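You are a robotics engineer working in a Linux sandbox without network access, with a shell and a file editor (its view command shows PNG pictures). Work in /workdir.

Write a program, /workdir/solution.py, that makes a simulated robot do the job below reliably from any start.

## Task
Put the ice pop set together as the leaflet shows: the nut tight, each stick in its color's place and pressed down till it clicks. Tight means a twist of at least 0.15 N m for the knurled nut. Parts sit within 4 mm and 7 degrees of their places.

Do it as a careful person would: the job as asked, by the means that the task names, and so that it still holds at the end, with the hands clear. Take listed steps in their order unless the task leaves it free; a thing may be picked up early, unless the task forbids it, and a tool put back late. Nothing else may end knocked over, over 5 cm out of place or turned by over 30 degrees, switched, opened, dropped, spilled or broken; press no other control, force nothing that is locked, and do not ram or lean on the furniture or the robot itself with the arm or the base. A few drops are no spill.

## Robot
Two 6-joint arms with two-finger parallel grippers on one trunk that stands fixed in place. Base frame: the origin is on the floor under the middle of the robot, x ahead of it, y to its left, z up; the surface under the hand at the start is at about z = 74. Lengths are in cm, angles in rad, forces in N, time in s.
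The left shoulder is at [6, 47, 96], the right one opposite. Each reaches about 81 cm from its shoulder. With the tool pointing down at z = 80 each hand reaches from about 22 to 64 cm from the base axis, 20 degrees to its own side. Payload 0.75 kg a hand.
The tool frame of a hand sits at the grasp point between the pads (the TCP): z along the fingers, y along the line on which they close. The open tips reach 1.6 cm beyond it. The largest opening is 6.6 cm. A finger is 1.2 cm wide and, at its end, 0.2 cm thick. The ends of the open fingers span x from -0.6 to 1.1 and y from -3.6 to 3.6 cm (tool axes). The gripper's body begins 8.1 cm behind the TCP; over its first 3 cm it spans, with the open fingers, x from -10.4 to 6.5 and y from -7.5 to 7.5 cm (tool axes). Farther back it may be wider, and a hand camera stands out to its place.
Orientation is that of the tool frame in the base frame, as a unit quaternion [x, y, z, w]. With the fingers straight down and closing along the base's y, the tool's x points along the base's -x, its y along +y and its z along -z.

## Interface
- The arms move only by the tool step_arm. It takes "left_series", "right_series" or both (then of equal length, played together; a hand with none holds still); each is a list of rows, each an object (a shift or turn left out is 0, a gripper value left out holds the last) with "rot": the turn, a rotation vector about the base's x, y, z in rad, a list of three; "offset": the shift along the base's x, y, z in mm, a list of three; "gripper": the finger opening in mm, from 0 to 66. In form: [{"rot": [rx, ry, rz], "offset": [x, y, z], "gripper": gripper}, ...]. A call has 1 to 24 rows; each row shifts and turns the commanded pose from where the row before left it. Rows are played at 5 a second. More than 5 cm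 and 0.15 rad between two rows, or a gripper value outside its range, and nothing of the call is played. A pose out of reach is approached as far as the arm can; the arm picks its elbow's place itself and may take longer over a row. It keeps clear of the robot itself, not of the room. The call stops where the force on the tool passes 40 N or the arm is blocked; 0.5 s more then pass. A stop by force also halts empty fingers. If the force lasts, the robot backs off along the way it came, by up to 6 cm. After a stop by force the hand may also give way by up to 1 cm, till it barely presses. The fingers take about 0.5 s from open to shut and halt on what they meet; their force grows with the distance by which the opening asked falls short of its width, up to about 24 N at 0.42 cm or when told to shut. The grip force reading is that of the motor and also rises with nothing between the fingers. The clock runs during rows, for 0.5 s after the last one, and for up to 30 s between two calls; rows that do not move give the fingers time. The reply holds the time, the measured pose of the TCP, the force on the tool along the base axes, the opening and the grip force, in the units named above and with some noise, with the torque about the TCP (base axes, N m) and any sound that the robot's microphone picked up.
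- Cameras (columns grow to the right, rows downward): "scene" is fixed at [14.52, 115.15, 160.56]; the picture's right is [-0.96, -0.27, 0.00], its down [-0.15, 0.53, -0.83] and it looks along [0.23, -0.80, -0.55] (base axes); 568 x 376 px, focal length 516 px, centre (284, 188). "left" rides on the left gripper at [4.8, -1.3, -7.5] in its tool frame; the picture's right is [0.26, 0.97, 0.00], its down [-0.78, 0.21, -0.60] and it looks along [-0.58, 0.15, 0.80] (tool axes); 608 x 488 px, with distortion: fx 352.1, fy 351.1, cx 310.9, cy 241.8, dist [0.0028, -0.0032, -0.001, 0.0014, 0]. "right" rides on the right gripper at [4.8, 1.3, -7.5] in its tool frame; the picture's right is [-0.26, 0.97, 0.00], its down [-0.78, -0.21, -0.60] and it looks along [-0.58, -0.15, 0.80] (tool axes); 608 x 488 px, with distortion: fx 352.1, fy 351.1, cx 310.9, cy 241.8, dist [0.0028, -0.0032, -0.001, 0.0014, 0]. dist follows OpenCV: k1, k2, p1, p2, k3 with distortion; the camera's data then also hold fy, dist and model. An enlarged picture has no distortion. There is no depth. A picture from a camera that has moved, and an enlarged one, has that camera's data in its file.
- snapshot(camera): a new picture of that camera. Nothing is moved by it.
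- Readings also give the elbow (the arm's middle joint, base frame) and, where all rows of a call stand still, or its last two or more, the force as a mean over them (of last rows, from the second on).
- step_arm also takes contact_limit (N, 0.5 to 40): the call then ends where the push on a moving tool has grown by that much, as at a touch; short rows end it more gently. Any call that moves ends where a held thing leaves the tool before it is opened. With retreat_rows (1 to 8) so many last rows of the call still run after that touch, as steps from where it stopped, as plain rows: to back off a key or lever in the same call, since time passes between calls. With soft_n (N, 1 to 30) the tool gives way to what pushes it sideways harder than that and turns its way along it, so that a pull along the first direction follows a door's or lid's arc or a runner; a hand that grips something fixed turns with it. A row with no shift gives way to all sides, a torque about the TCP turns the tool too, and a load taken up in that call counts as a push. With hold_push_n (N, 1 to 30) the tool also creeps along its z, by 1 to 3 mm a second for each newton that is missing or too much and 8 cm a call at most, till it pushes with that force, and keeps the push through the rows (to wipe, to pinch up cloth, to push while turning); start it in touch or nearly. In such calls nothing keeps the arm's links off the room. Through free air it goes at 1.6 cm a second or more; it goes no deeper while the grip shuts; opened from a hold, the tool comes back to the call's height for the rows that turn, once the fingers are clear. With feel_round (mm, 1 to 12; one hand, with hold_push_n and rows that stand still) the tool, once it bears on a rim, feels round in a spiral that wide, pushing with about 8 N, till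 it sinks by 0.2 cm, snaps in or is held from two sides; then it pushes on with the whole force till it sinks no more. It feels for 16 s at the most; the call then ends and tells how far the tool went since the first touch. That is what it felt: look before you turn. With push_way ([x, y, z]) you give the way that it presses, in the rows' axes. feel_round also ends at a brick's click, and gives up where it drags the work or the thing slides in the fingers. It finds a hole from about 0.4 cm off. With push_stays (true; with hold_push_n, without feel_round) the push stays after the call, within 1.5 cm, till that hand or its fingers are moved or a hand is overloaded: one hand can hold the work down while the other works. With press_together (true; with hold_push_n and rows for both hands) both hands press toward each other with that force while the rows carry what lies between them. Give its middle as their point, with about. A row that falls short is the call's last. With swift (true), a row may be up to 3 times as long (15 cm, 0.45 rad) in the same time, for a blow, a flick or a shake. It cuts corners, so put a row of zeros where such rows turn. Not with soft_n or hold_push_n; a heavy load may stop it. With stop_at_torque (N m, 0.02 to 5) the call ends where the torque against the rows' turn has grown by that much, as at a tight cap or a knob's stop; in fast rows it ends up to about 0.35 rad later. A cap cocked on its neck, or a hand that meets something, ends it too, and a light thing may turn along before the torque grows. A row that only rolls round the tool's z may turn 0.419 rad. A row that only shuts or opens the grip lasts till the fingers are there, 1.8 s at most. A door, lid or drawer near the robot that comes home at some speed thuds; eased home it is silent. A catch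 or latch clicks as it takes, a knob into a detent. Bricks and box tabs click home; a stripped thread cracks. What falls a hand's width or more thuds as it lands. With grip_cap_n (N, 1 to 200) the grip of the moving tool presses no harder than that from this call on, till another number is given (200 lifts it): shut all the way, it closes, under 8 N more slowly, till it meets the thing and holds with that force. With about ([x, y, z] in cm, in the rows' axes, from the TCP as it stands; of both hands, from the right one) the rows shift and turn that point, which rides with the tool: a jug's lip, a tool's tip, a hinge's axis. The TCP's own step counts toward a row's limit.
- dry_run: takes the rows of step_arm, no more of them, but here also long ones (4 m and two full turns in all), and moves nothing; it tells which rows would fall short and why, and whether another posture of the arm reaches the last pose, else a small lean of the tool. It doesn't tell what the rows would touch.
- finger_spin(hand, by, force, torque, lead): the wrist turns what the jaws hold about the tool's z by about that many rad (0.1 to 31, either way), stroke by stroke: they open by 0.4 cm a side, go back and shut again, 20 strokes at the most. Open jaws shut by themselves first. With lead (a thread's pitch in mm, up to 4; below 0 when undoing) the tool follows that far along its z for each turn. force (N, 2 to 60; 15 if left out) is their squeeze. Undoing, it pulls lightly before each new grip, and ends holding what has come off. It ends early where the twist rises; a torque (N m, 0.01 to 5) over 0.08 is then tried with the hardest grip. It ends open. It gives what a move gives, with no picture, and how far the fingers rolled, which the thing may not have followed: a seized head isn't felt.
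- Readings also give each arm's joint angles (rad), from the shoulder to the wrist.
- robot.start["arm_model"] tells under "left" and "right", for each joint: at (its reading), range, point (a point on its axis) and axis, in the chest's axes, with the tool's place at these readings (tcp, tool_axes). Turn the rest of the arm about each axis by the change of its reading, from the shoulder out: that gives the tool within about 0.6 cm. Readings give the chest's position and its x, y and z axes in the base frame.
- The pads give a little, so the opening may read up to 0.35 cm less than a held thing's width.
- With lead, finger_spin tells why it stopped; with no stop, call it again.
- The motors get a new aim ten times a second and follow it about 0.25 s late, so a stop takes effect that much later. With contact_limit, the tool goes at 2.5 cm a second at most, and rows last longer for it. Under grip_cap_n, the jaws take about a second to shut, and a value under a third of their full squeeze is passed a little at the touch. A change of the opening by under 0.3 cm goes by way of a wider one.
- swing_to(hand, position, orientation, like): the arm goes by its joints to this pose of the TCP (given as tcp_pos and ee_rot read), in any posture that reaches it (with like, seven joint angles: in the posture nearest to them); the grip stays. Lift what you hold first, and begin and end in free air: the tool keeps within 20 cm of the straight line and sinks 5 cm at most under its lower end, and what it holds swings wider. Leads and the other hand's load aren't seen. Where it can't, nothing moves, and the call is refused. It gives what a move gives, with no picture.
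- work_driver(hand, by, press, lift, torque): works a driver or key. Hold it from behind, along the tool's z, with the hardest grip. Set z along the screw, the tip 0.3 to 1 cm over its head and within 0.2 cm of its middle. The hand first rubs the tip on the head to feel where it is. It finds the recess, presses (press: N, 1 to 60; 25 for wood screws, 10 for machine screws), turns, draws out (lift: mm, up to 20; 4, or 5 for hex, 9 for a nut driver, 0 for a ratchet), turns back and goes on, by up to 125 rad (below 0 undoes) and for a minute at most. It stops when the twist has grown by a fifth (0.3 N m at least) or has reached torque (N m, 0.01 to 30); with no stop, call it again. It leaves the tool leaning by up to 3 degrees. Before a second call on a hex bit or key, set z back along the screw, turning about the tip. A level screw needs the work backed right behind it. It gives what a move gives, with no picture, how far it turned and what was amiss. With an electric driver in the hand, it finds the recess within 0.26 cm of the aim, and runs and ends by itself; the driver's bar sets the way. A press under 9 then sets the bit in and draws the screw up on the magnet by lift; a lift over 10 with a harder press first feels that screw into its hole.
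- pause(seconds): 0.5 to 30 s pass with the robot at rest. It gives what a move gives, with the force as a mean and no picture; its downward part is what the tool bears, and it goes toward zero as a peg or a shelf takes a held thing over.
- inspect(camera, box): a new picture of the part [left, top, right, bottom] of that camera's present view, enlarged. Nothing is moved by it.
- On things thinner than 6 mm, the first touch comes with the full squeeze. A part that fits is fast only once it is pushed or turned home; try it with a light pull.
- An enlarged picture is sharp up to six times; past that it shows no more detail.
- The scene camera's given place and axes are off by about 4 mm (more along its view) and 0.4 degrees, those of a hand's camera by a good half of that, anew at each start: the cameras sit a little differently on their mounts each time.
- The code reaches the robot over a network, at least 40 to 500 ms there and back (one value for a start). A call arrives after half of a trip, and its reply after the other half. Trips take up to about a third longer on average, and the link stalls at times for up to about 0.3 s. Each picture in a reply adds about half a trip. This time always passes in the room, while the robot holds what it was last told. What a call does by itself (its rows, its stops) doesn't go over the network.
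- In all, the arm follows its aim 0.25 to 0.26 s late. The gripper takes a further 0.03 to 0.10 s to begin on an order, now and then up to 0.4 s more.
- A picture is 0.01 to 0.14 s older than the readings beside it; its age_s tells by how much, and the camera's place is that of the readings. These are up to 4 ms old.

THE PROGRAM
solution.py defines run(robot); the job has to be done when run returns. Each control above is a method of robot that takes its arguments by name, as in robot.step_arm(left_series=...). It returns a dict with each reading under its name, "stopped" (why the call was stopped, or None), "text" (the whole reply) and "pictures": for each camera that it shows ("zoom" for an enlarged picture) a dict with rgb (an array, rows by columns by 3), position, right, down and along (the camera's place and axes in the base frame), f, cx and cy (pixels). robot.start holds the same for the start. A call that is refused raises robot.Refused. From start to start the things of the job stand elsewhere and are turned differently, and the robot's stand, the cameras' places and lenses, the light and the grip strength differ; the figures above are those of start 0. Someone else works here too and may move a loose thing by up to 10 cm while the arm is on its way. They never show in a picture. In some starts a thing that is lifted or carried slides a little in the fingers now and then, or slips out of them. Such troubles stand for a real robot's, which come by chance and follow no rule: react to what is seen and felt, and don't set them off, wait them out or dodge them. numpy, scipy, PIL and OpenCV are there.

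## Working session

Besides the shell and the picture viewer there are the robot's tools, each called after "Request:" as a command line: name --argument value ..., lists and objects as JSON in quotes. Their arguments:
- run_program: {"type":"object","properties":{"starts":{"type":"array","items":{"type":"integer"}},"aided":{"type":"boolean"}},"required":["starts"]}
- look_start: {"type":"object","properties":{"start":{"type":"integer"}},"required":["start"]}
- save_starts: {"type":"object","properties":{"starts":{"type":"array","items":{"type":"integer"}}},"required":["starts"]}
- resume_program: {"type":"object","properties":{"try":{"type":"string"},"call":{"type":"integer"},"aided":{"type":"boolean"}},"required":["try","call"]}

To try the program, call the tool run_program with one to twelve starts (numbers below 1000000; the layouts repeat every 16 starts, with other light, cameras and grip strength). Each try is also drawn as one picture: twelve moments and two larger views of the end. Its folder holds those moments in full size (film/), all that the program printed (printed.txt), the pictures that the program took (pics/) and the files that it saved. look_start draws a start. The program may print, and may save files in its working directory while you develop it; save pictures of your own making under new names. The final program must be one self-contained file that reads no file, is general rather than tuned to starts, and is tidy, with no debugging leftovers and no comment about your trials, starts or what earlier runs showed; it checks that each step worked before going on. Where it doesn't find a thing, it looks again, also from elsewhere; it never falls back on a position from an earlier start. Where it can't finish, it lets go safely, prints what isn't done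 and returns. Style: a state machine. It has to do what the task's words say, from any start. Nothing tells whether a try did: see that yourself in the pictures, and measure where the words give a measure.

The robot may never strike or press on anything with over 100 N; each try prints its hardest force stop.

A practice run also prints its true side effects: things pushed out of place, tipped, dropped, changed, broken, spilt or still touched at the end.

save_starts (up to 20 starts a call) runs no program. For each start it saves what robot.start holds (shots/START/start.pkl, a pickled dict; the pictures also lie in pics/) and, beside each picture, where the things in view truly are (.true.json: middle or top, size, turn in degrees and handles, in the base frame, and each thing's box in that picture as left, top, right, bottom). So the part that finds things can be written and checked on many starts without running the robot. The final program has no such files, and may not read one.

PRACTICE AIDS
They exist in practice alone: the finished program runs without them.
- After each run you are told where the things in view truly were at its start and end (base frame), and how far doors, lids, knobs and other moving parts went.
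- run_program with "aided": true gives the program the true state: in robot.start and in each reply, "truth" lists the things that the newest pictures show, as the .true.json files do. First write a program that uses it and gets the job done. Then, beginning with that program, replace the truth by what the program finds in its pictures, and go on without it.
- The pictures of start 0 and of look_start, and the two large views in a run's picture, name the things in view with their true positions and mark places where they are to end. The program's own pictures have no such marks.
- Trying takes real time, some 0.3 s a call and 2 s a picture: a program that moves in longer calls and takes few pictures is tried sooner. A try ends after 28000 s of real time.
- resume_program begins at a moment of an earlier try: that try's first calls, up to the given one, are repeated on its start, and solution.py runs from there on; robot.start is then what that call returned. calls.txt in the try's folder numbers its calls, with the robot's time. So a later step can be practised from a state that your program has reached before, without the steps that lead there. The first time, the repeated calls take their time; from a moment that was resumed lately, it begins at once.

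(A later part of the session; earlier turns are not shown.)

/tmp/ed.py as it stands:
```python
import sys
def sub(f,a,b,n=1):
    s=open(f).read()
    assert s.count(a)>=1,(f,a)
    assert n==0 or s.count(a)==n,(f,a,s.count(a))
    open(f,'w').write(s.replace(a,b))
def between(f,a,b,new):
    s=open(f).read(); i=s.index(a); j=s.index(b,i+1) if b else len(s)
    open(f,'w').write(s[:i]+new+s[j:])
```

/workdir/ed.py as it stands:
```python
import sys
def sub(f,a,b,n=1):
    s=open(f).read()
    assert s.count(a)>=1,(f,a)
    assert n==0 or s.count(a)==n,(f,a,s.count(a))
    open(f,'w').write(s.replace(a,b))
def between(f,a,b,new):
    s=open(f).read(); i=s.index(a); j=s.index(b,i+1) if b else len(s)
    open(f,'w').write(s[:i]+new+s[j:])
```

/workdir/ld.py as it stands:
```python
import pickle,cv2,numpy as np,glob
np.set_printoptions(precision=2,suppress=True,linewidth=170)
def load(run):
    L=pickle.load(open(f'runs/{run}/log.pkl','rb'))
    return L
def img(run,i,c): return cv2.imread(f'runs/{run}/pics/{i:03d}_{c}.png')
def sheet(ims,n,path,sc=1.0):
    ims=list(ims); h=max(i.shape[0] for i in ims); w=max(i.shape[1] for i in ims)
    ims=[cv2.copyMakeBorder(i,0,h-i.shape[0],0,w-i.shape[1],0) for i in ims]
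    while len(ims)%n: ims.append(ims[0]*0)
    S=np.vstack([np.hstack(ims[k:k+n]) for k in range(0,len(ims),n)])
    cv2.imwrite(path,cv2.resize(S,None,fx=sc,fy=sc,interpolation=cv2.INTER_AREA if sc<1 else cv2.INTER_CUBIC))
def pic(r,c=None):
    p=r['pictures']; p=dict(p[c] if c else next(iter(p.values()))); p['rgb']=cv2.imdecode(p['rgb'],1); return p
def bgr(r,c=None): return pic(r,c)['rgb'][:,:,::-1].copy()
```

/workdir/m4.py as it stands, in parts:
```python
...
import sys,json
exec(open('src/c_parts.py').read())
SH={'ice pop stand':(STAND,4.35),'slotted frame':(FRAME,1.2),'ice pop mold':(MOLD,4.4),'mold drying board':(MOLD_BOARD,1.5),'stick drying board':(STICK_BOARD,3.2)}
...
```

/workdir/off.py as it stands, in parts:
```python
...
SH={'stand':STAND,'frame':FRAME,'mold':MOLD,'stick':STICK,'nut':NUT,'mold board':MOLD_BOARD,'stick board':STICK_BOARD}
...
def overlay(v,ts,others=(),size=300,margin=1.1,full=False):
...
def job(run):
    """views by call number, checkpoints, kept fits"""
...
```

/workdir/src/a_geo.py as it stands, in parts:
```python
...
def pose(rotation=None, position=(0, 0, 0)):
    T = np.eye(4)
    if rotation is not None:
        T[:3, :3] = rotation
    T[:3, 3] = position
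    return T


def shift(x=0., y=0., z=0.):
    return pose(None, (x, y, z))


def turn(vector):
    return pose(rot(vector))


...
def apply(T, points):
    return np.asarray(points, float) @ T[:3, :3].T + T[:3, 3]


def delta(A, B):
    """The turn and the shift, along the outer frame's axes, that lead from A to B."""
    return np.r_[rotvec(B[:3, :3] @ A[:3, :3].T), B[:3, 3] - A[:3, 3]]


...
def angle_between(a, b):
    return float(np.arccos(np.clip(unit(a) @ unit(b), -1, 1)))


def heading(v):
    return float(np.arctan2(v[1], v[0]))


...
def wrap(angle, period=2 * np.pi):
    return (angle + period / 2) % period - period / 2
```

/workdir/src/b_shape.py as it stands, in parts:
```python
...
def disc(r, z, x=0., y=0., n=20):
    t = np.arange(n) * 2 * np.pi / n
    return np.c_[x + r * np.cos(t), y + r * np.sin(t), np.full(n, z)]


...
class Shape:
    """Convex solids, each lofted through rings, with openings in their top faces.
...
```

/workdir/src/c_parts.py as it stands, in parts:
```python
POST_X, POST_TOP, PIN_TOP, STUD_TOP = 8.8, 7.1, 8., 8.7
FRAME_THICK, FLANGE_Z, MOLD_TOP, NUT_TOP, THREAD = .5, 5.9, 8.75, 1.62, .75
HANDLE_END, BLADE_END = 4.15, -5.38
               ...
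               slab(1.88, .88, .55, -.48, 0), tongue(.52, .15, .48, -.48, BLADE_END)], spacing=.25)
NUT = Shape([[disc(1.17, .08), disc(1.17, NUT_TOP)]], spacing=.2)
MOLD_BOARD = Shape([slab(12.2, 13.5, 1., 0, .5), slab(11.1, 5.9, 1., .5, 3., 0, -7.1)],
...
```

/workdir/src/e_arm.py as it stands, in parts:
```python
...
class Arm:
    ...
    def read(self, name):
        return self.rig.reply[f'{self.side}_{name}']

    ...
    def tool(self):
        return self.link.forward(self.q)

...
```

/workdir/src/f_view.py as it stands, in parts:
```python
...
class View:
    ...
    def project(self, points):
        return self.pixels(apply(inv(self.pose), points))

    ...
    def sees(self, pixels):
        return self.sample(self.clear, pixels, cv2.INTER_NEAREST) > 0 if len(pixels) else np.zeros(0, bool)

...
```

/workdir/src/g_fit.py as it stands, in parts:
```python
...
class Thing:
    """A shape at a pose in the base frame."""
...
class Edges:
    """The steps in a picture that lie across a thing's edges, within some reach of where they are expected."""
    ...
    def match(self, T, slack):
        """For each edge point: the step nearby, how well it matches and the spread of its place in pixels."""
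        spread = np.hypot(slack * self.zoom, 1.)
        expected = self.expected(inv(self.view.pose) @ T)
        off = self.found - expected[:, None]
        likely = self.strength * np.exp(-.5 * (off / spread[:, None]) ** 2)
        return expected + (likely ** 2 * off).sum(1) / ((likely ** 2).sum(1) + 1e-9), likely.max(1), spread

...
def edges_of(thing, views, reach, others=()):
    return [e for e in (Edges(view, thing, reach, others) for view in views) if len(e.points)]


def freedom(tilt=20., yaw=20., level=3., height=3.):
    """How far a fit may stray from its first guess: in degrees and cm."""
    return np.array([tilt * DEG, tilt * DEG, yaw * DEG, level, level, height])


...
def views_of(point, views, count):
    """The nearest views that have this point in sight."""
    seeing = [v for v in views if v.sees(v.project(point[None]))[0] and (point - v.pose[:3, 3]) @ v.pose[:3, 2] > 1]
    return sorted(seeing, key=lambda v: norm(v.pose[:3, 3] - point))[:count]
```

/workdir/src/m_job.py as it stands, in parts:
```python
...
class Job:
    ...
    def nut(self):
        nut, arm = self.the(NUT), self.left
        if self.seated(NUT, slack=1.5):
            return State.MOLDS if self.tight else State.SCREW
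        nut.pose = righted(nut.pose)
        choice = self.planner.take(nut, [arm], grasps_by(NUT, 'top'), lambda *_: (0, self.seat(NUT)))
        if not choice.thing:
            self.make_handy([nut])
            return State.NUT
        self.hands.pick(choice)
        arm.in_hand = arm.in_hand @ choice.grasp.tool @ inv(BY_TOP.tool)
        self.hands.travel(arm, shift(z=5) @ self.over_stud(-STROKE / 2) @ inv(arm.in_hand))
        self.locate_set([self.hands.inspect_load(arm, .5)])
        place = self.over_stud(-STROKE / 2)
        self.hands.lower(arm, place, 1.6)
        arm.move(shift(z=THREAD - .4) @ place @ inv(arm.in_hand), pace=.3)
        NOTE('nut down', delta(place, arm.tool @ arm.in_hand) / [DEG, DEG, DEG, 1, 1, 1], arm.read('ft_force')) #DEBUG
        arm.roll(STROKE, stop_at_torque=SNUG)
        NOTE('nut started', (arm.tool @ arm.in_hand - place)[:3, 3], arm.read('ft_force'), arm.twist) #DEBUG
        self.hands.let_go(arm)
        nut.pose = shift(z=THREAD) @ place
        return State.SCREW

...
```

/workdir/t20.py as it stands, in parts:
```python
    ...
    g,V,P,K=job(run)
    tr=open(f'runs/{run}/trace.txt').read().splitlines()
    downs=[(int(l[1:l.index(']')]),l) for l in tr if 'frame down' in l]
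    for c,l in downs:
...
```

View /workdir/v/a.png

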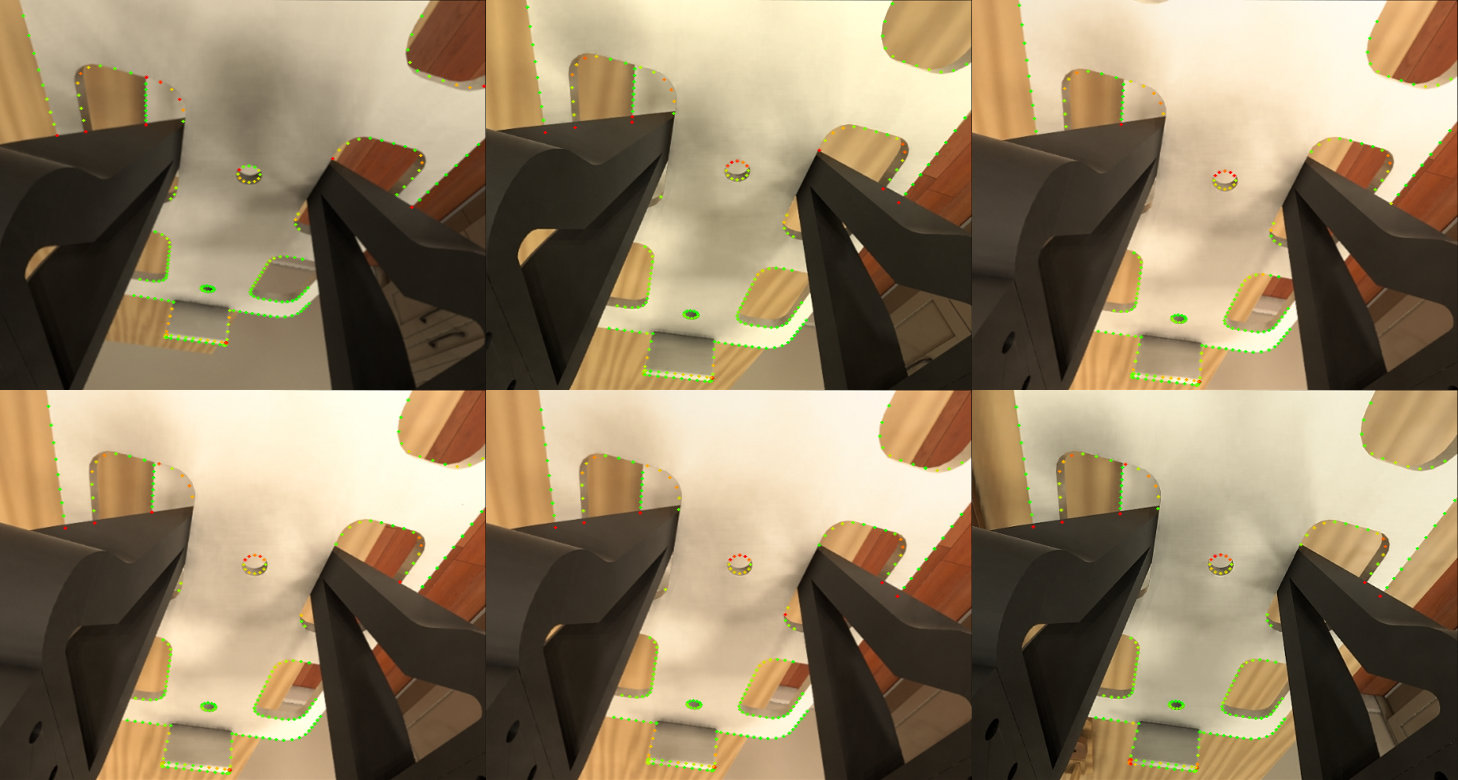

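```bash
cd /workdir && export OMP_NUM_THREADS=1 && cat > t21.py <<'E'
from off import *
ims=[]
for s in (2,4,7,13):
    run=f'016_start{s}'
    g,V,P,K=job(run)
    # last truth of the nut per call
    T=[(i,t) for i,(n,k,r) in enumerate(g.log) for t in r.get('truth',[]) if 'nut' in t['name']]
    i,t=T[-1]; print(s,i,len(g.log),t)
    c=np.array(t['centre']); first=min(j for j,u in T if norm(np.array(u['centre'])-c)<.3)
    vs=[V[j] for j in V.calls if j>=first][:60]
    vs=views_of(c,vs,8)
    for v in vs:
        p=v.project(c); r=2.2*v.f/norm(v.pose[:3,3]-c); sc=90/r
        im=cv2.warpAffine(v.rgb[:,:,::-1],np.array([[sc,0,-(p[0]-r)*sc],[0,sc,-(p[1]-r)*sc]]),(180,180),flags=cv2.INTER_CUBIC)
        ims.append((255*(im/255)**.6).astype(np.uint8))
    while len(ims)%8: ims.append(ims[0]*0)
sheet(ims,8,'v/a.png')
E
python t21.py
```

```text
2 589 590 {'name': 'knurled nut', 'centre': [48.7, 71.9, 76.2], 'size': [2.4, 2.4, 1.7], 'yaw': 114.0, 'tilt': 90, 'foot_top_z': [74.7, 77.6]}
4 671 687 {'name': 'knurled nut', 'centre': [40.9, 66.4, 82.9], 'size': [2.4, 2.4, 1.7], 'yaw': -16.0, 'tilt': 90, 'foot_top_z': [81.4, 84.3]}
7 592 593 {'name': 'knurled nut', 'centre': [36.8, 68.2, 83.1], 'size': [2.4, 2.4, 1.7], 'yaw': -174.0, 'tilt': 41, 'foot_top_z': [81.4, 84.7]}
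13 601 602 {'name': 'knurled nut', 'centre': [39.7, 71.1, 76.2], 'size': [2.4, 2.4, 1.7], 'yaw': 101.0, 'tilt': 90, 'foot_top_z': [74.7, 77.6]}
```

View /workdir/v/a.png

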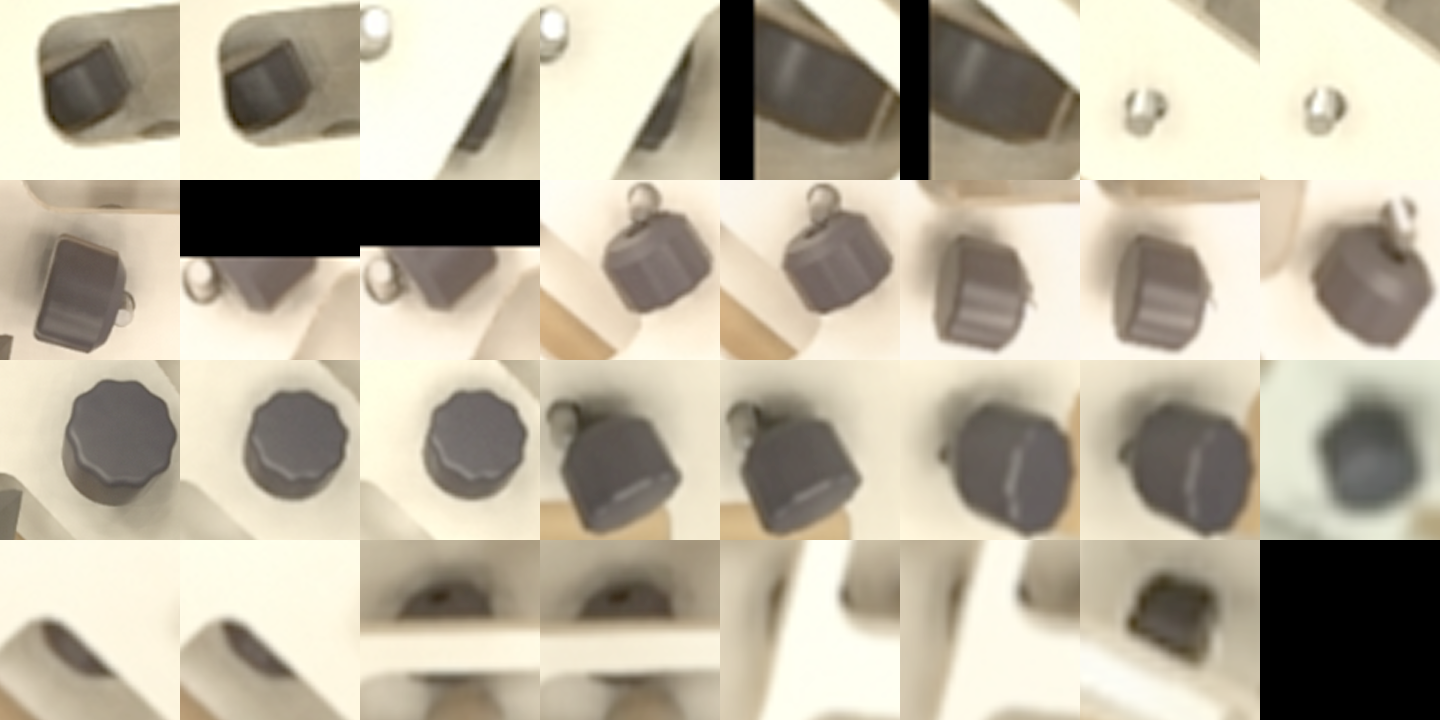

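```bash
cd /workdir && export OMP_NUM_THREADS=1 && cat > t22.py <<'E'
import off
from off import *
cases=[]
for s in (4,7):
    g,V,P,K=job(f'016_start{s}')
    T=[(i,t) for i,(n,k,r) in enumerate(g.log) for t in r.get('truth',[]) if 'nut' in t['name']]
    i,t=T[-1]; c=np.array(t['centre']); first=min(j for j,u in T if norm(np.array(u['centre'])-c)<.3)
    vs=views_of(c,[V[j] for j in V.calls if j>=first][:40],7)
    N0=Shape([[disc(.65,0),disc(1.17,.35),disc(1.17,1.62)]],spacing=.2); off.NUT=N0
    best=max((fit(Thing('nut',N0,pose(rot(EZ*y*DEG)@rot(EY*t['tilt']*DEG),c-EZ*.1)@shift(z=-.85)),vs,.6) for y in range(0,360,30)),key=lambda t:t.score)
    print(s,best.score,best.middle,c,angle_between(best.pose[:3,2],EZ)/DEG); cases.append((best.pose,vs,FREE))
    fl=fit(best.at(best.pose@shift(z=1.8)@turn(EX*np.pi)),vs,.4); print('flipped',fl.score)
hand=[]
for s in (0,2,5,12,13):
    g,V,P,K=job(f'016_start{s}')
    n=[Thing(n,SH[n],T,c) for n,T,c in P[min(P)]['things'] if n=='nut'][0]
    vs=views_of(n.middle,[V[j] for j in V.calls[:38]],6)
    i=[k for k in K if k[1]=='locate' and k[2][0].name=='nut'][0][0]
    cases.append((n.pose,vs+[V[i]],freedom(tilt=.3)))
def sc(p):
    S=off.NUT=Shape([[disc(p[0],0),disc(p[2],p[1]),disc(p[2],p[3])]],spacing=.2)
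    out=[]
    for T,vs,fr in cases:
        t=fit(Thing('nut',S,T),vs,.25,fr); e=edges_of(t,vs,.25); out.append((sum(x.match(t.pose,.03)[1]@x.weight for x in e)/t.in_view,t.pose[2,3]))
    return np.array(out)
p=np.array([.65,.35,1.17,1.62])
for it in range(3):
    for k,d in enumerate((.06,.04,.012,.03)):
        c=[p+np.eye(4)[k]*d*j for j in (-2,-1,0,1,2)]; r=[sc(x)[:,0].mean() for x in c]; p=c[int(np.argmax(r))]
    print(p.round(3).tolist(),max(r))
print(sc(p).T)
E
python t22.py
```

```text
4 0.7791716171712354 [40.26 66.53 82.88] [40.9 66.4 82.9] 97.32491319298892
flipped 0.6939389790422439
7 0.7438245020150392 [36.35 68.53 83.09] [36.8 68.2 83.1] 40.58180514412209
flipped 0.8108072562387277
[0.77, 0.27, 1.182, 1.68] 0.7196452532634525
[0.77, 0.27, 1.182, 1.68] 0.7196452532634525
[0.77, 0.27, 1.182, 1.68] 0.7196452532634525
[[ 0.83  0.73  0.64  0.78  0.71  0.63  0.72]
 [82.86 82.43 73.96 73.93 73.96 73.97 73.97]]
```

```bash
cd /workdir && export OMP_NUM_THREADS=1 && python - <<'E'
from ed import *
sub('src/c_parts.py',"NUT = Shape([[disc(1.17, .08), disc(1.17, NUT_TOP)]], spacing=.2)","NUT = Shape([[disc(.77, 0), disc(1.18, .27), disc(1.18, NUT_TOP)]], spacing=.2)")
sub('src/c_parts.py',".5, 5.9, 8.75, 1.62, .75",".5, 5.9, 8.75, 1.68, .75")
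E
cat > t23.py <<'E'
from off import *
ims=[]
for s in (0,2,4,5,7,12,13):
    g,V,P,K=job(f'016_start{s}')
    L=[k for k in K if k[1]=='load' and k[2][0].name=='nut'][-2:]
    for i,_,(n,) in L:
        v=V[i]; n=Thing('nut',NUT,n.pose)
        for fr in (np.r_[np.full(3,.2*DEG),.4,.2,.4],np.r_[np.array([.2,8,.2])*DEG,.4,.2,.4]):
            t=fit(n,[v],.5,fr,axes=v.tool[:3,:3])
            print(s,i,'%.2f'%t.score,(inv(v.tool)@n.pose)[:3,3],(inv(v.tool)@t.pose)[:3,3],delta(inv(v.tool)@n.pose,inv(v.tool)@t.pose)[1]/DEG,end=' | ')
        print()
    ims.append(overlay(v,[t],size=360,margin=1.6))
sheet([(255*(im/255)**.7).astype(np.uint8) for im in ims],4,'v/a.png')
E
python t23.py | sed 's/\(\.[0-9][0-9]\)[0-9]*/\1/g'
```

```text
0 170 0.61 [-0.27  0.03  2.03] [-0.24  0.03  2.07] 0.01 | 0 170 0.62 [-0.27  0.03  2.03] [-0.19  0.02  2.1 ] 3.96 | 
0 173 0.65 [-0.36  0.01  2.15] [-0.31 -0.01  2.16] -0.00 | 0 173 0.67 [-0.36  0.01  2.15] [-0.33 -0.01  2.15] -1.91 | 
2 247 0.64 [-0.15  0.1   2.18] [-0.1   0.08  2.2 ] 0.00 | 2 247 0.68 [-0.15  0.1   2.18] [-0.05  0.08  2.24] 5.07 | 
2 250 0.70 [-0.09  0.02  2.2 ] [-0.03 -0.    2.2 ] -0.01 | 2 250 0.72 [-0.09  0.02  2.2 ] [-0.05 -0.01  2.17] -2.44 | 
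4 417 0.64 [-0.13  0.1   1.96] [-0.08  0.1   2.  ] -0.00 | 4 417 0.68 [-0.13  0.1   1.96] [-0.04  0.1   2.03] 4.77 | 
4 421 0.67 [-0.09  0.01  1.96] [-0.03 -0.02  1.95] -0.00 | 4 421 0.70 [-0.09  0.01  1.96] [-0.05 -0.02  1.94] -2.03 | 
5 505 0.68 [-0.03  0.03  2.22] [-0.    0.02  2.27] 0.01 | 5 505 0.73 [-0.03  0.03  2.22] [0.06 0.02 2.29] 4.94 | 
5 508 0.68 [0.04 0.   2.2 ] [ 0.1  -0.02  2.2 ] -0.01 | 5 508 0.72 [0.04 0.   2.2 ] [ 0.08 -0.02  2.17] -2.46 | 
7 244 0.67 [-0.21  0.04  2.01] [-0.17  0.03  2.04] 0.00 | 7 244 0.69 [-0.21  0.04  2.01] [-0.12  0.02  2.06] 4.60 | 
7 247 0.70 [-0.15  0.06  2.02] [-0.09  0.05  2.03] -0.00 | 7 247 0.72 [-0.15  0.06  2.02] [-0.11  0.05  2.01] -1.84 | 
12 164 0.68 [-0.2   0.11  2.02] [-0.15  0.1   2.04] 0.00 | 12 164 0.69 [-0.2   0.11  2.02] [-0.13  0.1   2.05] 2.05 | 
12 167 0.68 [-0.24  0.03  2.07] [-0.17 -0.02  2.06] -0.00 | 12 167 0.70 [-0.24  0.03  2.07] [-0.19 -0.02  2.05] -2.33 | 
13 178 0.68 [-0.05 -0.02  2.28] [-0.02 -0.03  2.33] 0.00 | 13 178 0.71 [-0.05 -0.02  2.28] [ 0.03 -0.03  2.36] 5.03 | 
13 181 0.68 [-0.07  0.02  2.27] [-0.01 -0.01  2.27] -0.00 | 13 181 0.70 [-0.07  0.02  2.27] [-0.04 -0.01  2.24] -2.49 | 
```

View /workdir/v/a.png

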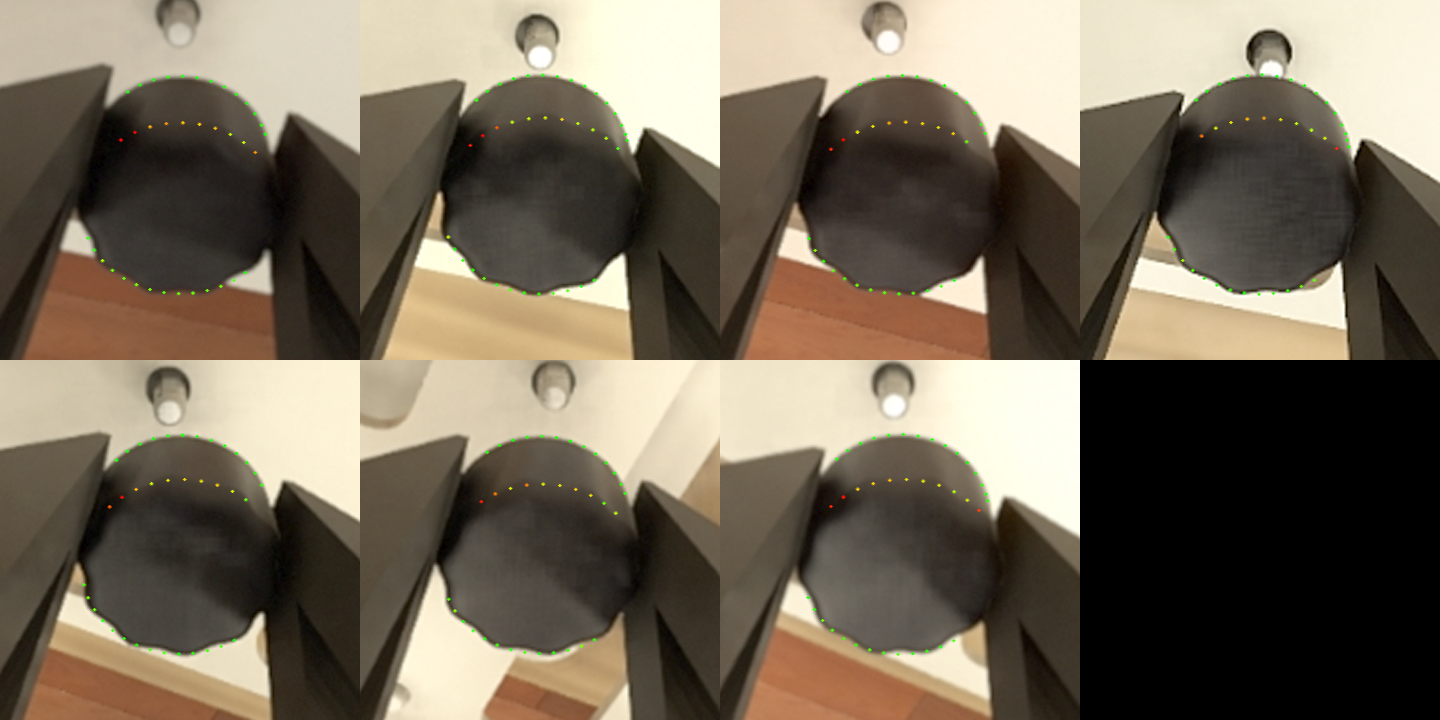

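```bash
cd /workdir && export OMP_NUM_THREADS=1 && cat > t24.py <<'E'
from off import *
ims=[]
STUD=Shape([[disc(r,z,n=12) for r,z in ((.29,-.4),(.29,.95),(.2,1.1))]],spacing=.1)
for s in (0,5,12,2,4,7,13):
    g,V,P,K=job(f'016_start{s}')
    i,_,(n,)=[k for k in K if k[1]=='load' and k[2][0].name=='nut'][-1]
    fr=[k for k in K if k[0]==i and k[1]=='locate'][0][2][0]
    v=V[i]; t=fit(Thing('nut',NUT,n.pose),[v],.5,np.r_[np.full(3,.2*DEG),.4,.2,.4],axes=v.tool[:3,:3])
    st=Thing('stud',STUD,fr.pose@shift(z=.5)); s2=fit(st,[v],.25,freedom(.1,.1,.15,.03),[t,fr])
    ih=inv(v.tool)@t.pose
    c=[int(l[1:l.index(']')]) for l in open(f'runs/016_start{s}/trace.txt') if 'nut down' in l][0]
    out=[]
    for j in (c-1,c):
        g.reply.update(g.log[j][2]); out.append(((g.left.tool@ih)[:3,3]-s2.pose[:3,3])@v.tool[:3,:3])
    print(s,'%.2f'%s2.score,'stud-frame',(s2.pose-st.pose)[:3,3]@v.tool[:3,:3],'before',out[0],'down',out[1])
    ims.append(overlay(v,[s2],[t,fr],size=300,margin=1.3))
sheet(ims,4,'v/a.png')
E
python t24.py
```

```text
0 0.37 stud-frame [0.03 0.03 0.  ] before [ 0.01 -0.03 -1.51] down [-0.02 -0.04 -0.46]
5 0.43 stud-frame [ 0.02 -0.03  0.  ] before [-0.01 -0.01 -1.57] down [-0.04 -0.07 -0.42]
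12 0.38 stud-frame [ 0.03 -0.02  0.  ] before [ 0.02 -0.1  -1.6 ] down [-0.02 -0.11 -0.49]
2 0.45 stud-frame [0.06 0.04 0.  ] before [ 0.06 -0.03 -1.58] down [ 0.2   0.02 -0.84]
4 0.39 stud-frame [0.07 0.07 0.  ] before [ 0.01 -0.08 -1.53] down [ 0.14 -0.19 -0.85]
7 0.41 stud-frame [-0.02  0.06 -0.  ] before [ 0.14 -0.17 -1.57] down [ 0.28 -0.17 -0.81]
13 0.43 stud-frame [ 0.02 -0.01 -0.  ] before [ 0.07  0.04 -1.55] down [ 0.26  0.16 -0.81]
```

View /workdir/v/a.png

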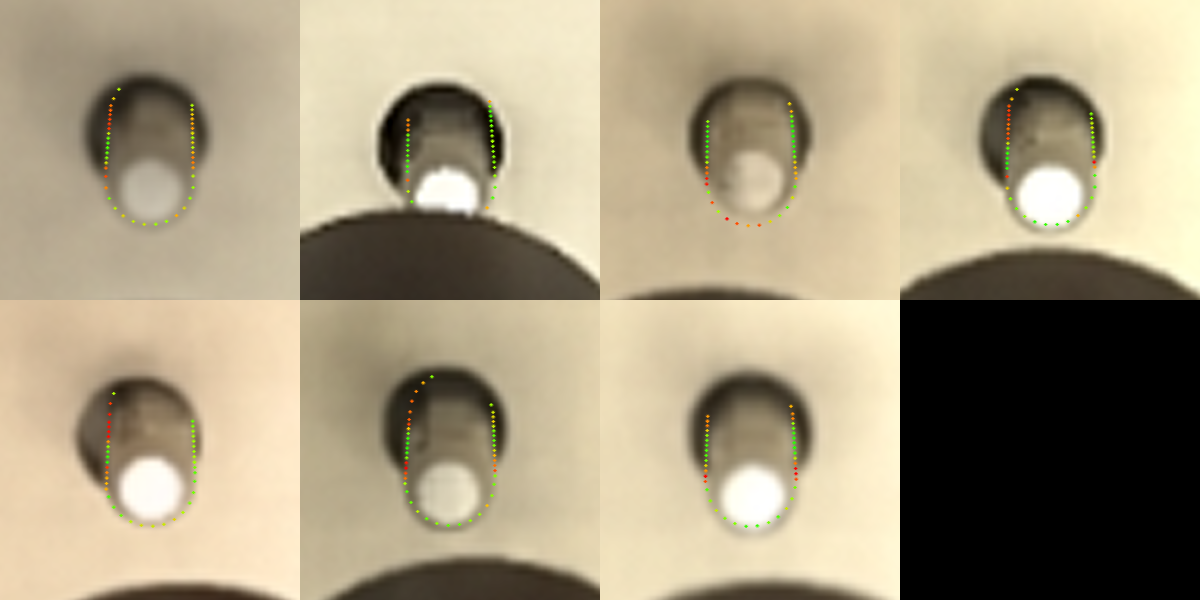

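```bash
cd /workdir && export OMP_NUM_THREADS=1 && cat > t25.py <<'E'
from off import *
ims=[]
PINS=Shape([[disc(.8,POST_TOP-1,x),disc(.8,POST_TOP,x)] for x in (-POST_X,0,POST_X)]+[[disc(r, z, x, n=12) for r, z in ((.3, POST_TOP), (.3, top - .15), (.2, top))] for x, top in ((-POST_X, PIN_TOP), (0, STUD_TOP), (POST_X, PIN_TOP))],spacing=.12)
for s in (0,2,4,5,7,12,13):
    run=f'016_start{s}'
    g,V,P,K=job(run)
    tr=open(f'runs/{run}/trace.txt').read().splitlines()
    for c,l in [(int(l[1:l.index(']')]),l) for l in tr if 'frame down' in l]:
        i,_,(fr,)=[k for k in K if k[0]<c and k[1]=='load'][-1]
        j,_,(st,)=[k for k in K if k[0]<c and k[1]=='locate' and k[2][0].name=='stand'][-1]
        vs=[V[k] for k in V.calls if k<=j][-2:] if 0 else [V[k] for k in [k for k in V.calls if k<=j][-2:]]
        p=fit(Thing('pins',PINS,st.pose),vs,.25,freedom(.1,1,.2,.2),[])
        f=fit(st,vs,.25,freedom(1,1,.2,.2),[])
        ih=inv(V[i].tool)@fr.pose; out=[]
        for k in (c-1,c):
            g.reply.update(g.log[k][2]); D=inv(p.pose@shift(z=POST_TOP))@g.left.tool@ih; out.append(np.r_[wrap(heading(D[:,0]),np.pi)/DEG,(p.pose[:3,:3]@D[:3,3])@V[i].tool[:3,:3]@rot(EY*0)][:1].tolist()+(p.pose[:3,:3]@D[:3,3]).tolist())
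        print(s,'%.2f'%p.score,'pins-stand',(delta(st.pose,p.pose)/[DEG,DEG,DEG,1,1,1])[2:],'free',(apply(f.pose,EZ*8)-apply(st.pose,EZ*8)),'before',np.array(out[0]),'down',np.array(out[1]))
        if len(ims)<12:
            for x in (-POST_X,0,POST_X):
                for v in vs:
                    if v.sees(v.project(apply(p.pose,[x,0,7.5])[None]))[0]:
                        b=Thing('b',Shape([[disc(.8,7,x),disc(.8,8.5,x)]]),p.pose)
                        c_=v.project(b.middle); r=1.8*v.f/norm(v.pose[:3,3]-b.middle); sc=120/r
                        im=cv2.warpAffine(v.rgb[:,:,::-1],np.array([[sc,0,-(c_[0]-r)*sc],[0,sc,-(c_[1]-r)*sc]]),(240,240),flags=cv2.INTER_CUBIC)
                        e=Edges(v,p,.3,[])
                        for u in v.project(apply(p.pose,e.points)): cv2.circle(im,tuple(np.round((u-c_+r)*sc*8).astype(int)),8,(0,0,255),-1,cv2.LINE_AA,3)
                        ims.append(im)
sheet(ims[:15],5,'v/a.png')
E
python t25.py
```

```text
0 0.55 pins-stand [ 0.06 -0.    0.01 -0.02] free [-0. -0. -0.] before [ 0.15 -0.07 -0.07  2.17] down [ 0.21  0.06 -0.05  0.11]
2 0.53 pins-stand [-0.    0.   -0.01  0.02] free [ 0.    0.   -0.01] before [-0.12 -0.06  0.07  1.98] down [-0.1   0.1   0.05 -0.01]
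4 0.48 pins-stand [ 0.    0.01 -0.01 -0.01] free [-0.   -0.   -0.01] before [-0.11  0.01  0.15  2.12] down [0.37 0.23 0.25 0.78]
4 0.48 pins-stand [ 0.03  0.01 -0.    0.01] free [ 0.  0. -0.] before [-0.35  0.04 -0.07  2.08] down [-0.47  0.76  0.15  1.07]
4 0.48 pins-stand [ 0.01  0.01 -0.01  0.02] free [ 0.  0. -0.] before [-0.16 -0.03 -0.01  2.02] down [ 0.05 -0.02  0.08 -0.07]
5 0.51 pins-stand [ 0.03  0.   -0.01  0.04] free [-0.  0. -0.] before [-0.19  0.    0.03  2.17] down [0.03 0.12 0.06 0.55]
5 0.52 pins-stand [ 0.   -0.    0.01  0.01] free [-0.    0.01 -0.01] before [ 0.06 -0.   -0.06  2.16] down [-0.49  0.17  0.02  0.39]
5 0.13 pins-stand [ 0.08 -0.   -0.02 -0.02] free [-0.   -0.01  0.  ] before [0.06 0.04 0.01 2.12] down [0.2  0.14 0.06 0.47]
7 0.53 pins-stand [-0.01  0.   -0.03  0.04] free [-0.   -0.01 -0.01] before [-0.29  0.03  0.01  2.04] down [ 0.01  0.07  0.05 -0.14]
12 0.55 pins-stand [-0.03  0.    0.    0.01] free [-0.   -0.    0.01] before [-0.41 -0.07 -0.11  1.98] down [-0.18 -0.09 -0.04 -0.03]
13 0.50 pins-stand [ 0.   -0.   -0.01 -0.  ] free [-0. -0. -0.] before [-0.    0.03 -0.02  2.09] down [ 0.25  0.02  0.02 -0.08]
```

View /workdir/v/a.png

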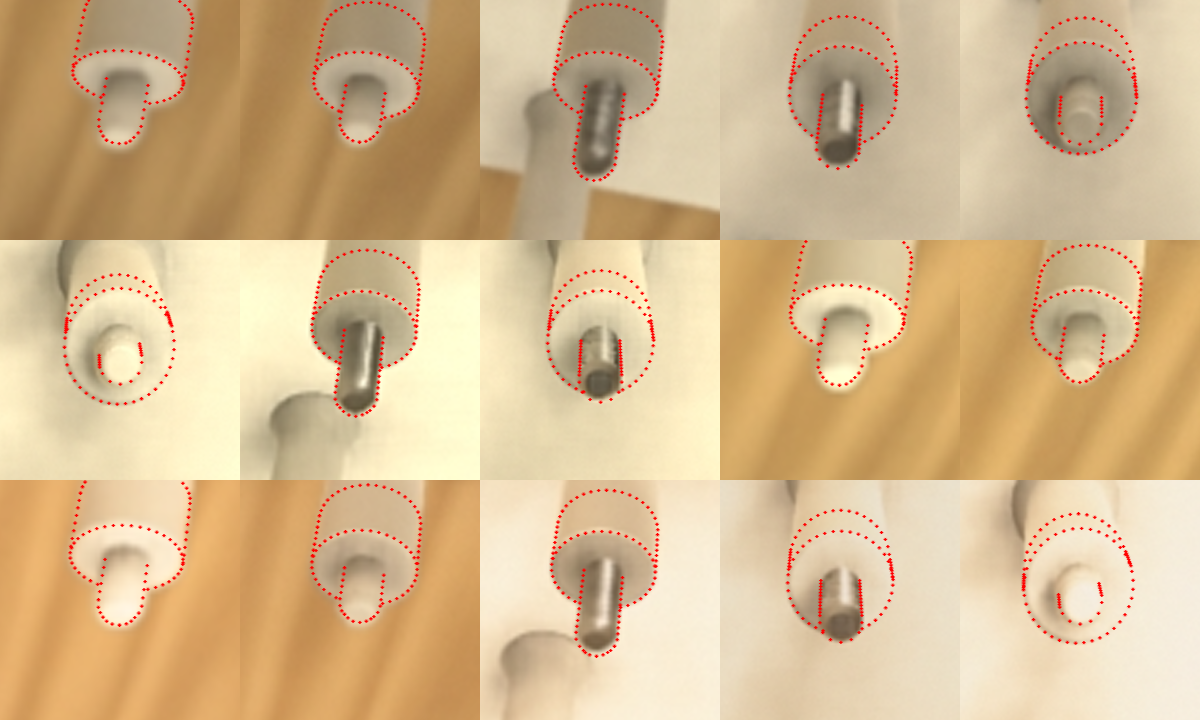

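```bash
cd /workdir && cat > st.py <<'E'
import glob,sys,re,collections,numpy as np
np.set_printoptions(precision=2,suppress=True,linewidth=200)
D=collections.defaultdict(list)
for f in sorted(sum((glob.glob(f'runs/{r}_*/trace.txt') for r in sys.argv[1:]),[])):
    for l in open(f):
        m=re.match(r'\[\d+\] (locate|load|again|check|meet|nut height|stud) ?([a-z]+)?(?: [a-z]+)? (\d\.\d\d)',l)
        if m: D[m[1],m[2]].append(float(m[3]))
for k in sorted(D,key=str): v=np.sort(D[k]); print(k,len(v),'low',v[:8],'med %.2f'%np.median(v))
E
python st.py 016; grep -h "tighten" runs/016_*/trace.txt; python - <<'E'
import pickle,glob
for f in sorted(glob.glob('runs/016_*/points.pkl')):
    P=pickle.load(open(f,'rb'))[0]; print(f,P[min(P)]['room']['front'])
E
grep -v "found" runs/016_start12/trace.txt | cut -c1-150 | grep -A32 -m1 "STATE STICKS"; grep -B12 -m1 "meet the robot" runs/016_start8/trace.txt | grep -v found | cut -c1-200
```

```text
('again', 'frame') 3 low [0.87 0.87 0.88] med 0.87
('again', 'mold') 2 low [0.72 0.74] med 0.73
('again', 'nut') 8 low [0.78 0.79 0.79 0.79 0.8  0.82 0.82 0.84] med 0.80
('again', 'stand') 8 low [0.69 0.7  0.71 0.71 0.72 0.74 0.74 0.75] med 0.71
('again', 'stick') 6 low [0.   0.7  0.74 0.76 0.77 0.78] med 0.75
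('check', 'frame') 3 low [0.7  0.71 0.72] med 0.71
('check', 'mold') 18 low [0.35 0.4  0.41 0.42 0.47 0.49 0.49 0.49] med 0.49
('check', 'nut') 3 low [0.73 0.77 0.77] med 0.77
('check', 'stand') 3 low [0.69 0.71 0.72] med 0.71
('check', 'stick') 18 low [0.71 0.73 0.73 0.76 0.77 0.78 0.8  0.8 ] med 0.81
('load', 'at') 2 low [0.33 0.48] med 0.41
('load', 'frame') 24 low [0.73 0.74 0.74 0.74 0.74 0.74 0.75 0.75] med 0.76
('load', 'mold') 38 low [0.56 0.58 0.59 0.6  0.62 0.62 0.62 0.62] med 0.66
('load', 'nut') 24 low [0.58 0.59 0.64 0.64 0.64 0.64 0.64 0.65] med 0.66
('load', 'stand') 8 low [0.48 0.64 0.71 0.74 0.75 0.75 0.81 0.82] med 0.74
('load', 'stick') 79 low [0.33 0.55 0.57 0.59 0.59 0.62 0.62 0.63] med 0.71
('locate', 'frame') 103 low [0.12 0.43 0.43 0.49 0.55 0.57 0.62 0.66] med 0.75
('locate', 'mold') 38 low [0.62 0.62 0.62 0.64 0.64 0.64 0.65 0.65] med 0.76
('locate', 'nut') 16 low [0.59 0.59 0.69 0.69 0.69 0.7  0.7  0.71] med 0.71
('locate', 'stand') 23 low [0.04 0.07 0.13 0.7  0.73 0.73 0.73 0.73] med 0.75
('locate', 'stick') 24 low [0.6  0.64 0.66 0.68 0.68 0.69 0.71 0.71] med 0.76
('meet', None) 18 low [0.52 0.59 0.62 0.64 0.66 0.66 0.68 0.68] med 0.70
('nut height', None) 6 low [0.08 0.09 0.18 0.67 0.73 0.75] med 0.43
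[252] tighten [0.   0.21 0.16 0.21 0.12 0.28 0.34 0.34 0.39] [-7.8, -5.1, 22.0]
[279] tighten [0.   0.21 0.22 0.27 0.32 0.31 0.29 0.25 0.23 0.21 0.19 0.19 0.16 0.14 0.14 0.18 0.19 0.26 0.27 0.24 0.24 0.16 0.2  0.29 0.38 0.33] [-4.5, -4.4, 13.1]
[604] tighten [0.   0.29 0.26 0.22 0.3  0.28 0.25 0.25 0.23 0.24 0.21 0.15 0.21 0.22 0.22 0.27 0.36 0.38] [-4.9, -2.7, 21.1]
runs/016_start0/points.pkl 35.0
runs/016_start12/points.pkl 29.5
runs/016_start13/points.pkl 25.0
runs/016_start2/points.pkl 30.0
runs/016_start4/points.pkl 29.5
runs/016_start5/points.pkl 25.0
runs/016_start7/points.pkl 24.5
[424] STATE STICKS clock 699.40 cpu 92.72
[424] seize stick purple [31.66 -2.87 76.74] right blade 0.30 tilt 10.87 then 61.68 cost 0.66 [0.  0.  3.5]
[426] locate stick purple 0.64 16.50 [-0.04 -0.01  0.1  -0.    0.03 -0.  ]
[430] grip stick blade 0.30 0.22 [ 0.08 -0.04 -0.04] [ 0.01  0.09 -0.02] [-0.02 -0.12  0.23  0.04  0.04  0.05]
[432] load stick 0.62 12.56 [ 2.26  1.66  0.71 -0.05 -0.05  0.12] 0.22
[435] load stick 0.63 12.58 [ 0.85  0.02  0.13  0.12 -0.    0.01] 0.22
[438] meet 0.59 [-0.06 -1.12 -4.53  0.08  0.17 -0.1 ]
[443] grip stick handle 1.16 1.10 [ 0.04  0.06 -0.14] [0.14 0.05 0.07] [ 0.52  0.25  0.01 -0.09 -0.02 -0.07]
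[446] load stick 0.72 9.06 [ 1.15 -6.01 -0.54  0.08  0.08  0.23] 1.09
[449] load stick 0.69 9.38 [ 0.77  2.19  0.22 -0.08 -0.04  0.12] 1.09
[449] locate frame 0.75 25.12 [ 0.12 -0.08  0.29 -0.08 -0.19  0.06]
[451] lower 6.00 [ 0.18 -0.22  0.28  0.01  0.05 -0.04]
[454] lower 1.00 [-0.44  0.72  0.15 -0.04 -0.05  0.  ]
[455] step_arm >> heard: snap
[455] press True [ 0.56 -0.38 -0.32 -0.03  0.09  0.15] [-0.9, 1.2, 12.8]
[458] STATE STICKS clock 765.20 cpu 98.13
[458] seize stick pink [ 45.22 -11.18  76.33] right blade 1.06 tilt 2.19 then 61.68 cost 1.26 [-3.5  0.   2.5]
[461] locate stick pink 0.79 17.33 [-0.01 -0.03 -0.04 -0.01 -0.03 -0.  ]
[467] grip stick blade 1.06 1.01 [ 0.02 -0.02  0.02] [-0.01  0.08 -0.02] [ 0.14  0.06 -0.07  0.01 -0.07  0.02]
[469] load stick 0.73 16.48 [ 0.76  3.13 -0.31  0.01 -0.09 -0.04] 1.01
[473] load stick 0.78 16.47 [0.81 0.21 0.53 0.01 0.03 0.05] 1.00
[475] meet 0.84 [-1.06 -2.57 -2.65  0.02  0.01 -0.01]
[483] grip stick handle 1.16 1.10 [ 0.08 -0.08 -0.04] [-0.09 -0.06 -0.01] [ 0.23  0.26 -0.02  0.13  0.04  0.08]
[486] load stick 0.77 9.28 [ 1.09 -1.19  0.37 -0.16  0.02  0.11] 1.10
[489] load stick 0.72 9.87 [ 0.85 -0.47 -0.19  0.04  0.    0.16] 1.10
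[489] locate frame 0.81 20.91 [ 0.01  0.04 -0.16  0.04  0.15 -0.02]
[490] lower 6.00 [ 0.22  0.28 -0.24  0.09  0.06 -0.17]
[494] lower 1.00 [-0.15 -0.17  0.04  0.04  0.03  0.05]
[495] step_arm >> heard: snap
[495] press True [ 0.33 -0.53 -0.09  0.14  0.1   0.06] [1.0, 1.0, 9.6]
[498] STATE STICKS clock 842.10 cpu 103.21
[498] seize stick pink [ 67.91 -24.69  76.74] right blade 0.30 tilt 19.88 then 60.00 cost 1.44 [0.  0.  3.5]
[500] locate stick pink 0.76 12.97 [ 0.04  0.03  0.6  -0.06 -0.03  0.  ]
[84] STATE STAND clock 157.30 cpu 78.08
[84] seize stick pink [61.01 -1.59 76.71] right handle 1.16 tilt 26.16 then 41.03 cost 6.04 [0.  0.  3.5]
[87] locate stick pink 0.81 18.05 [-0.03  0.12  0.08 -0.01 -0.01  0.  ]
[96] grip stick handle 1.16 1.16 [ 0.2  -0.1   0.07] [0.1  0.1  0.25] [ 0.03  0.03 -0.18  0.06 -0.18 -0.08]
[98] load stick 0.70 13.04 [ 6.31  0.03 -0.56  0.15 -0.12 -0.09] 1.11
[99] step_arm >> right hand out of reach, approached as far as the arm can: row 19 (row 19: the arm would meet the robot's body; short by 2.0 cm and 0.0 rad)
```

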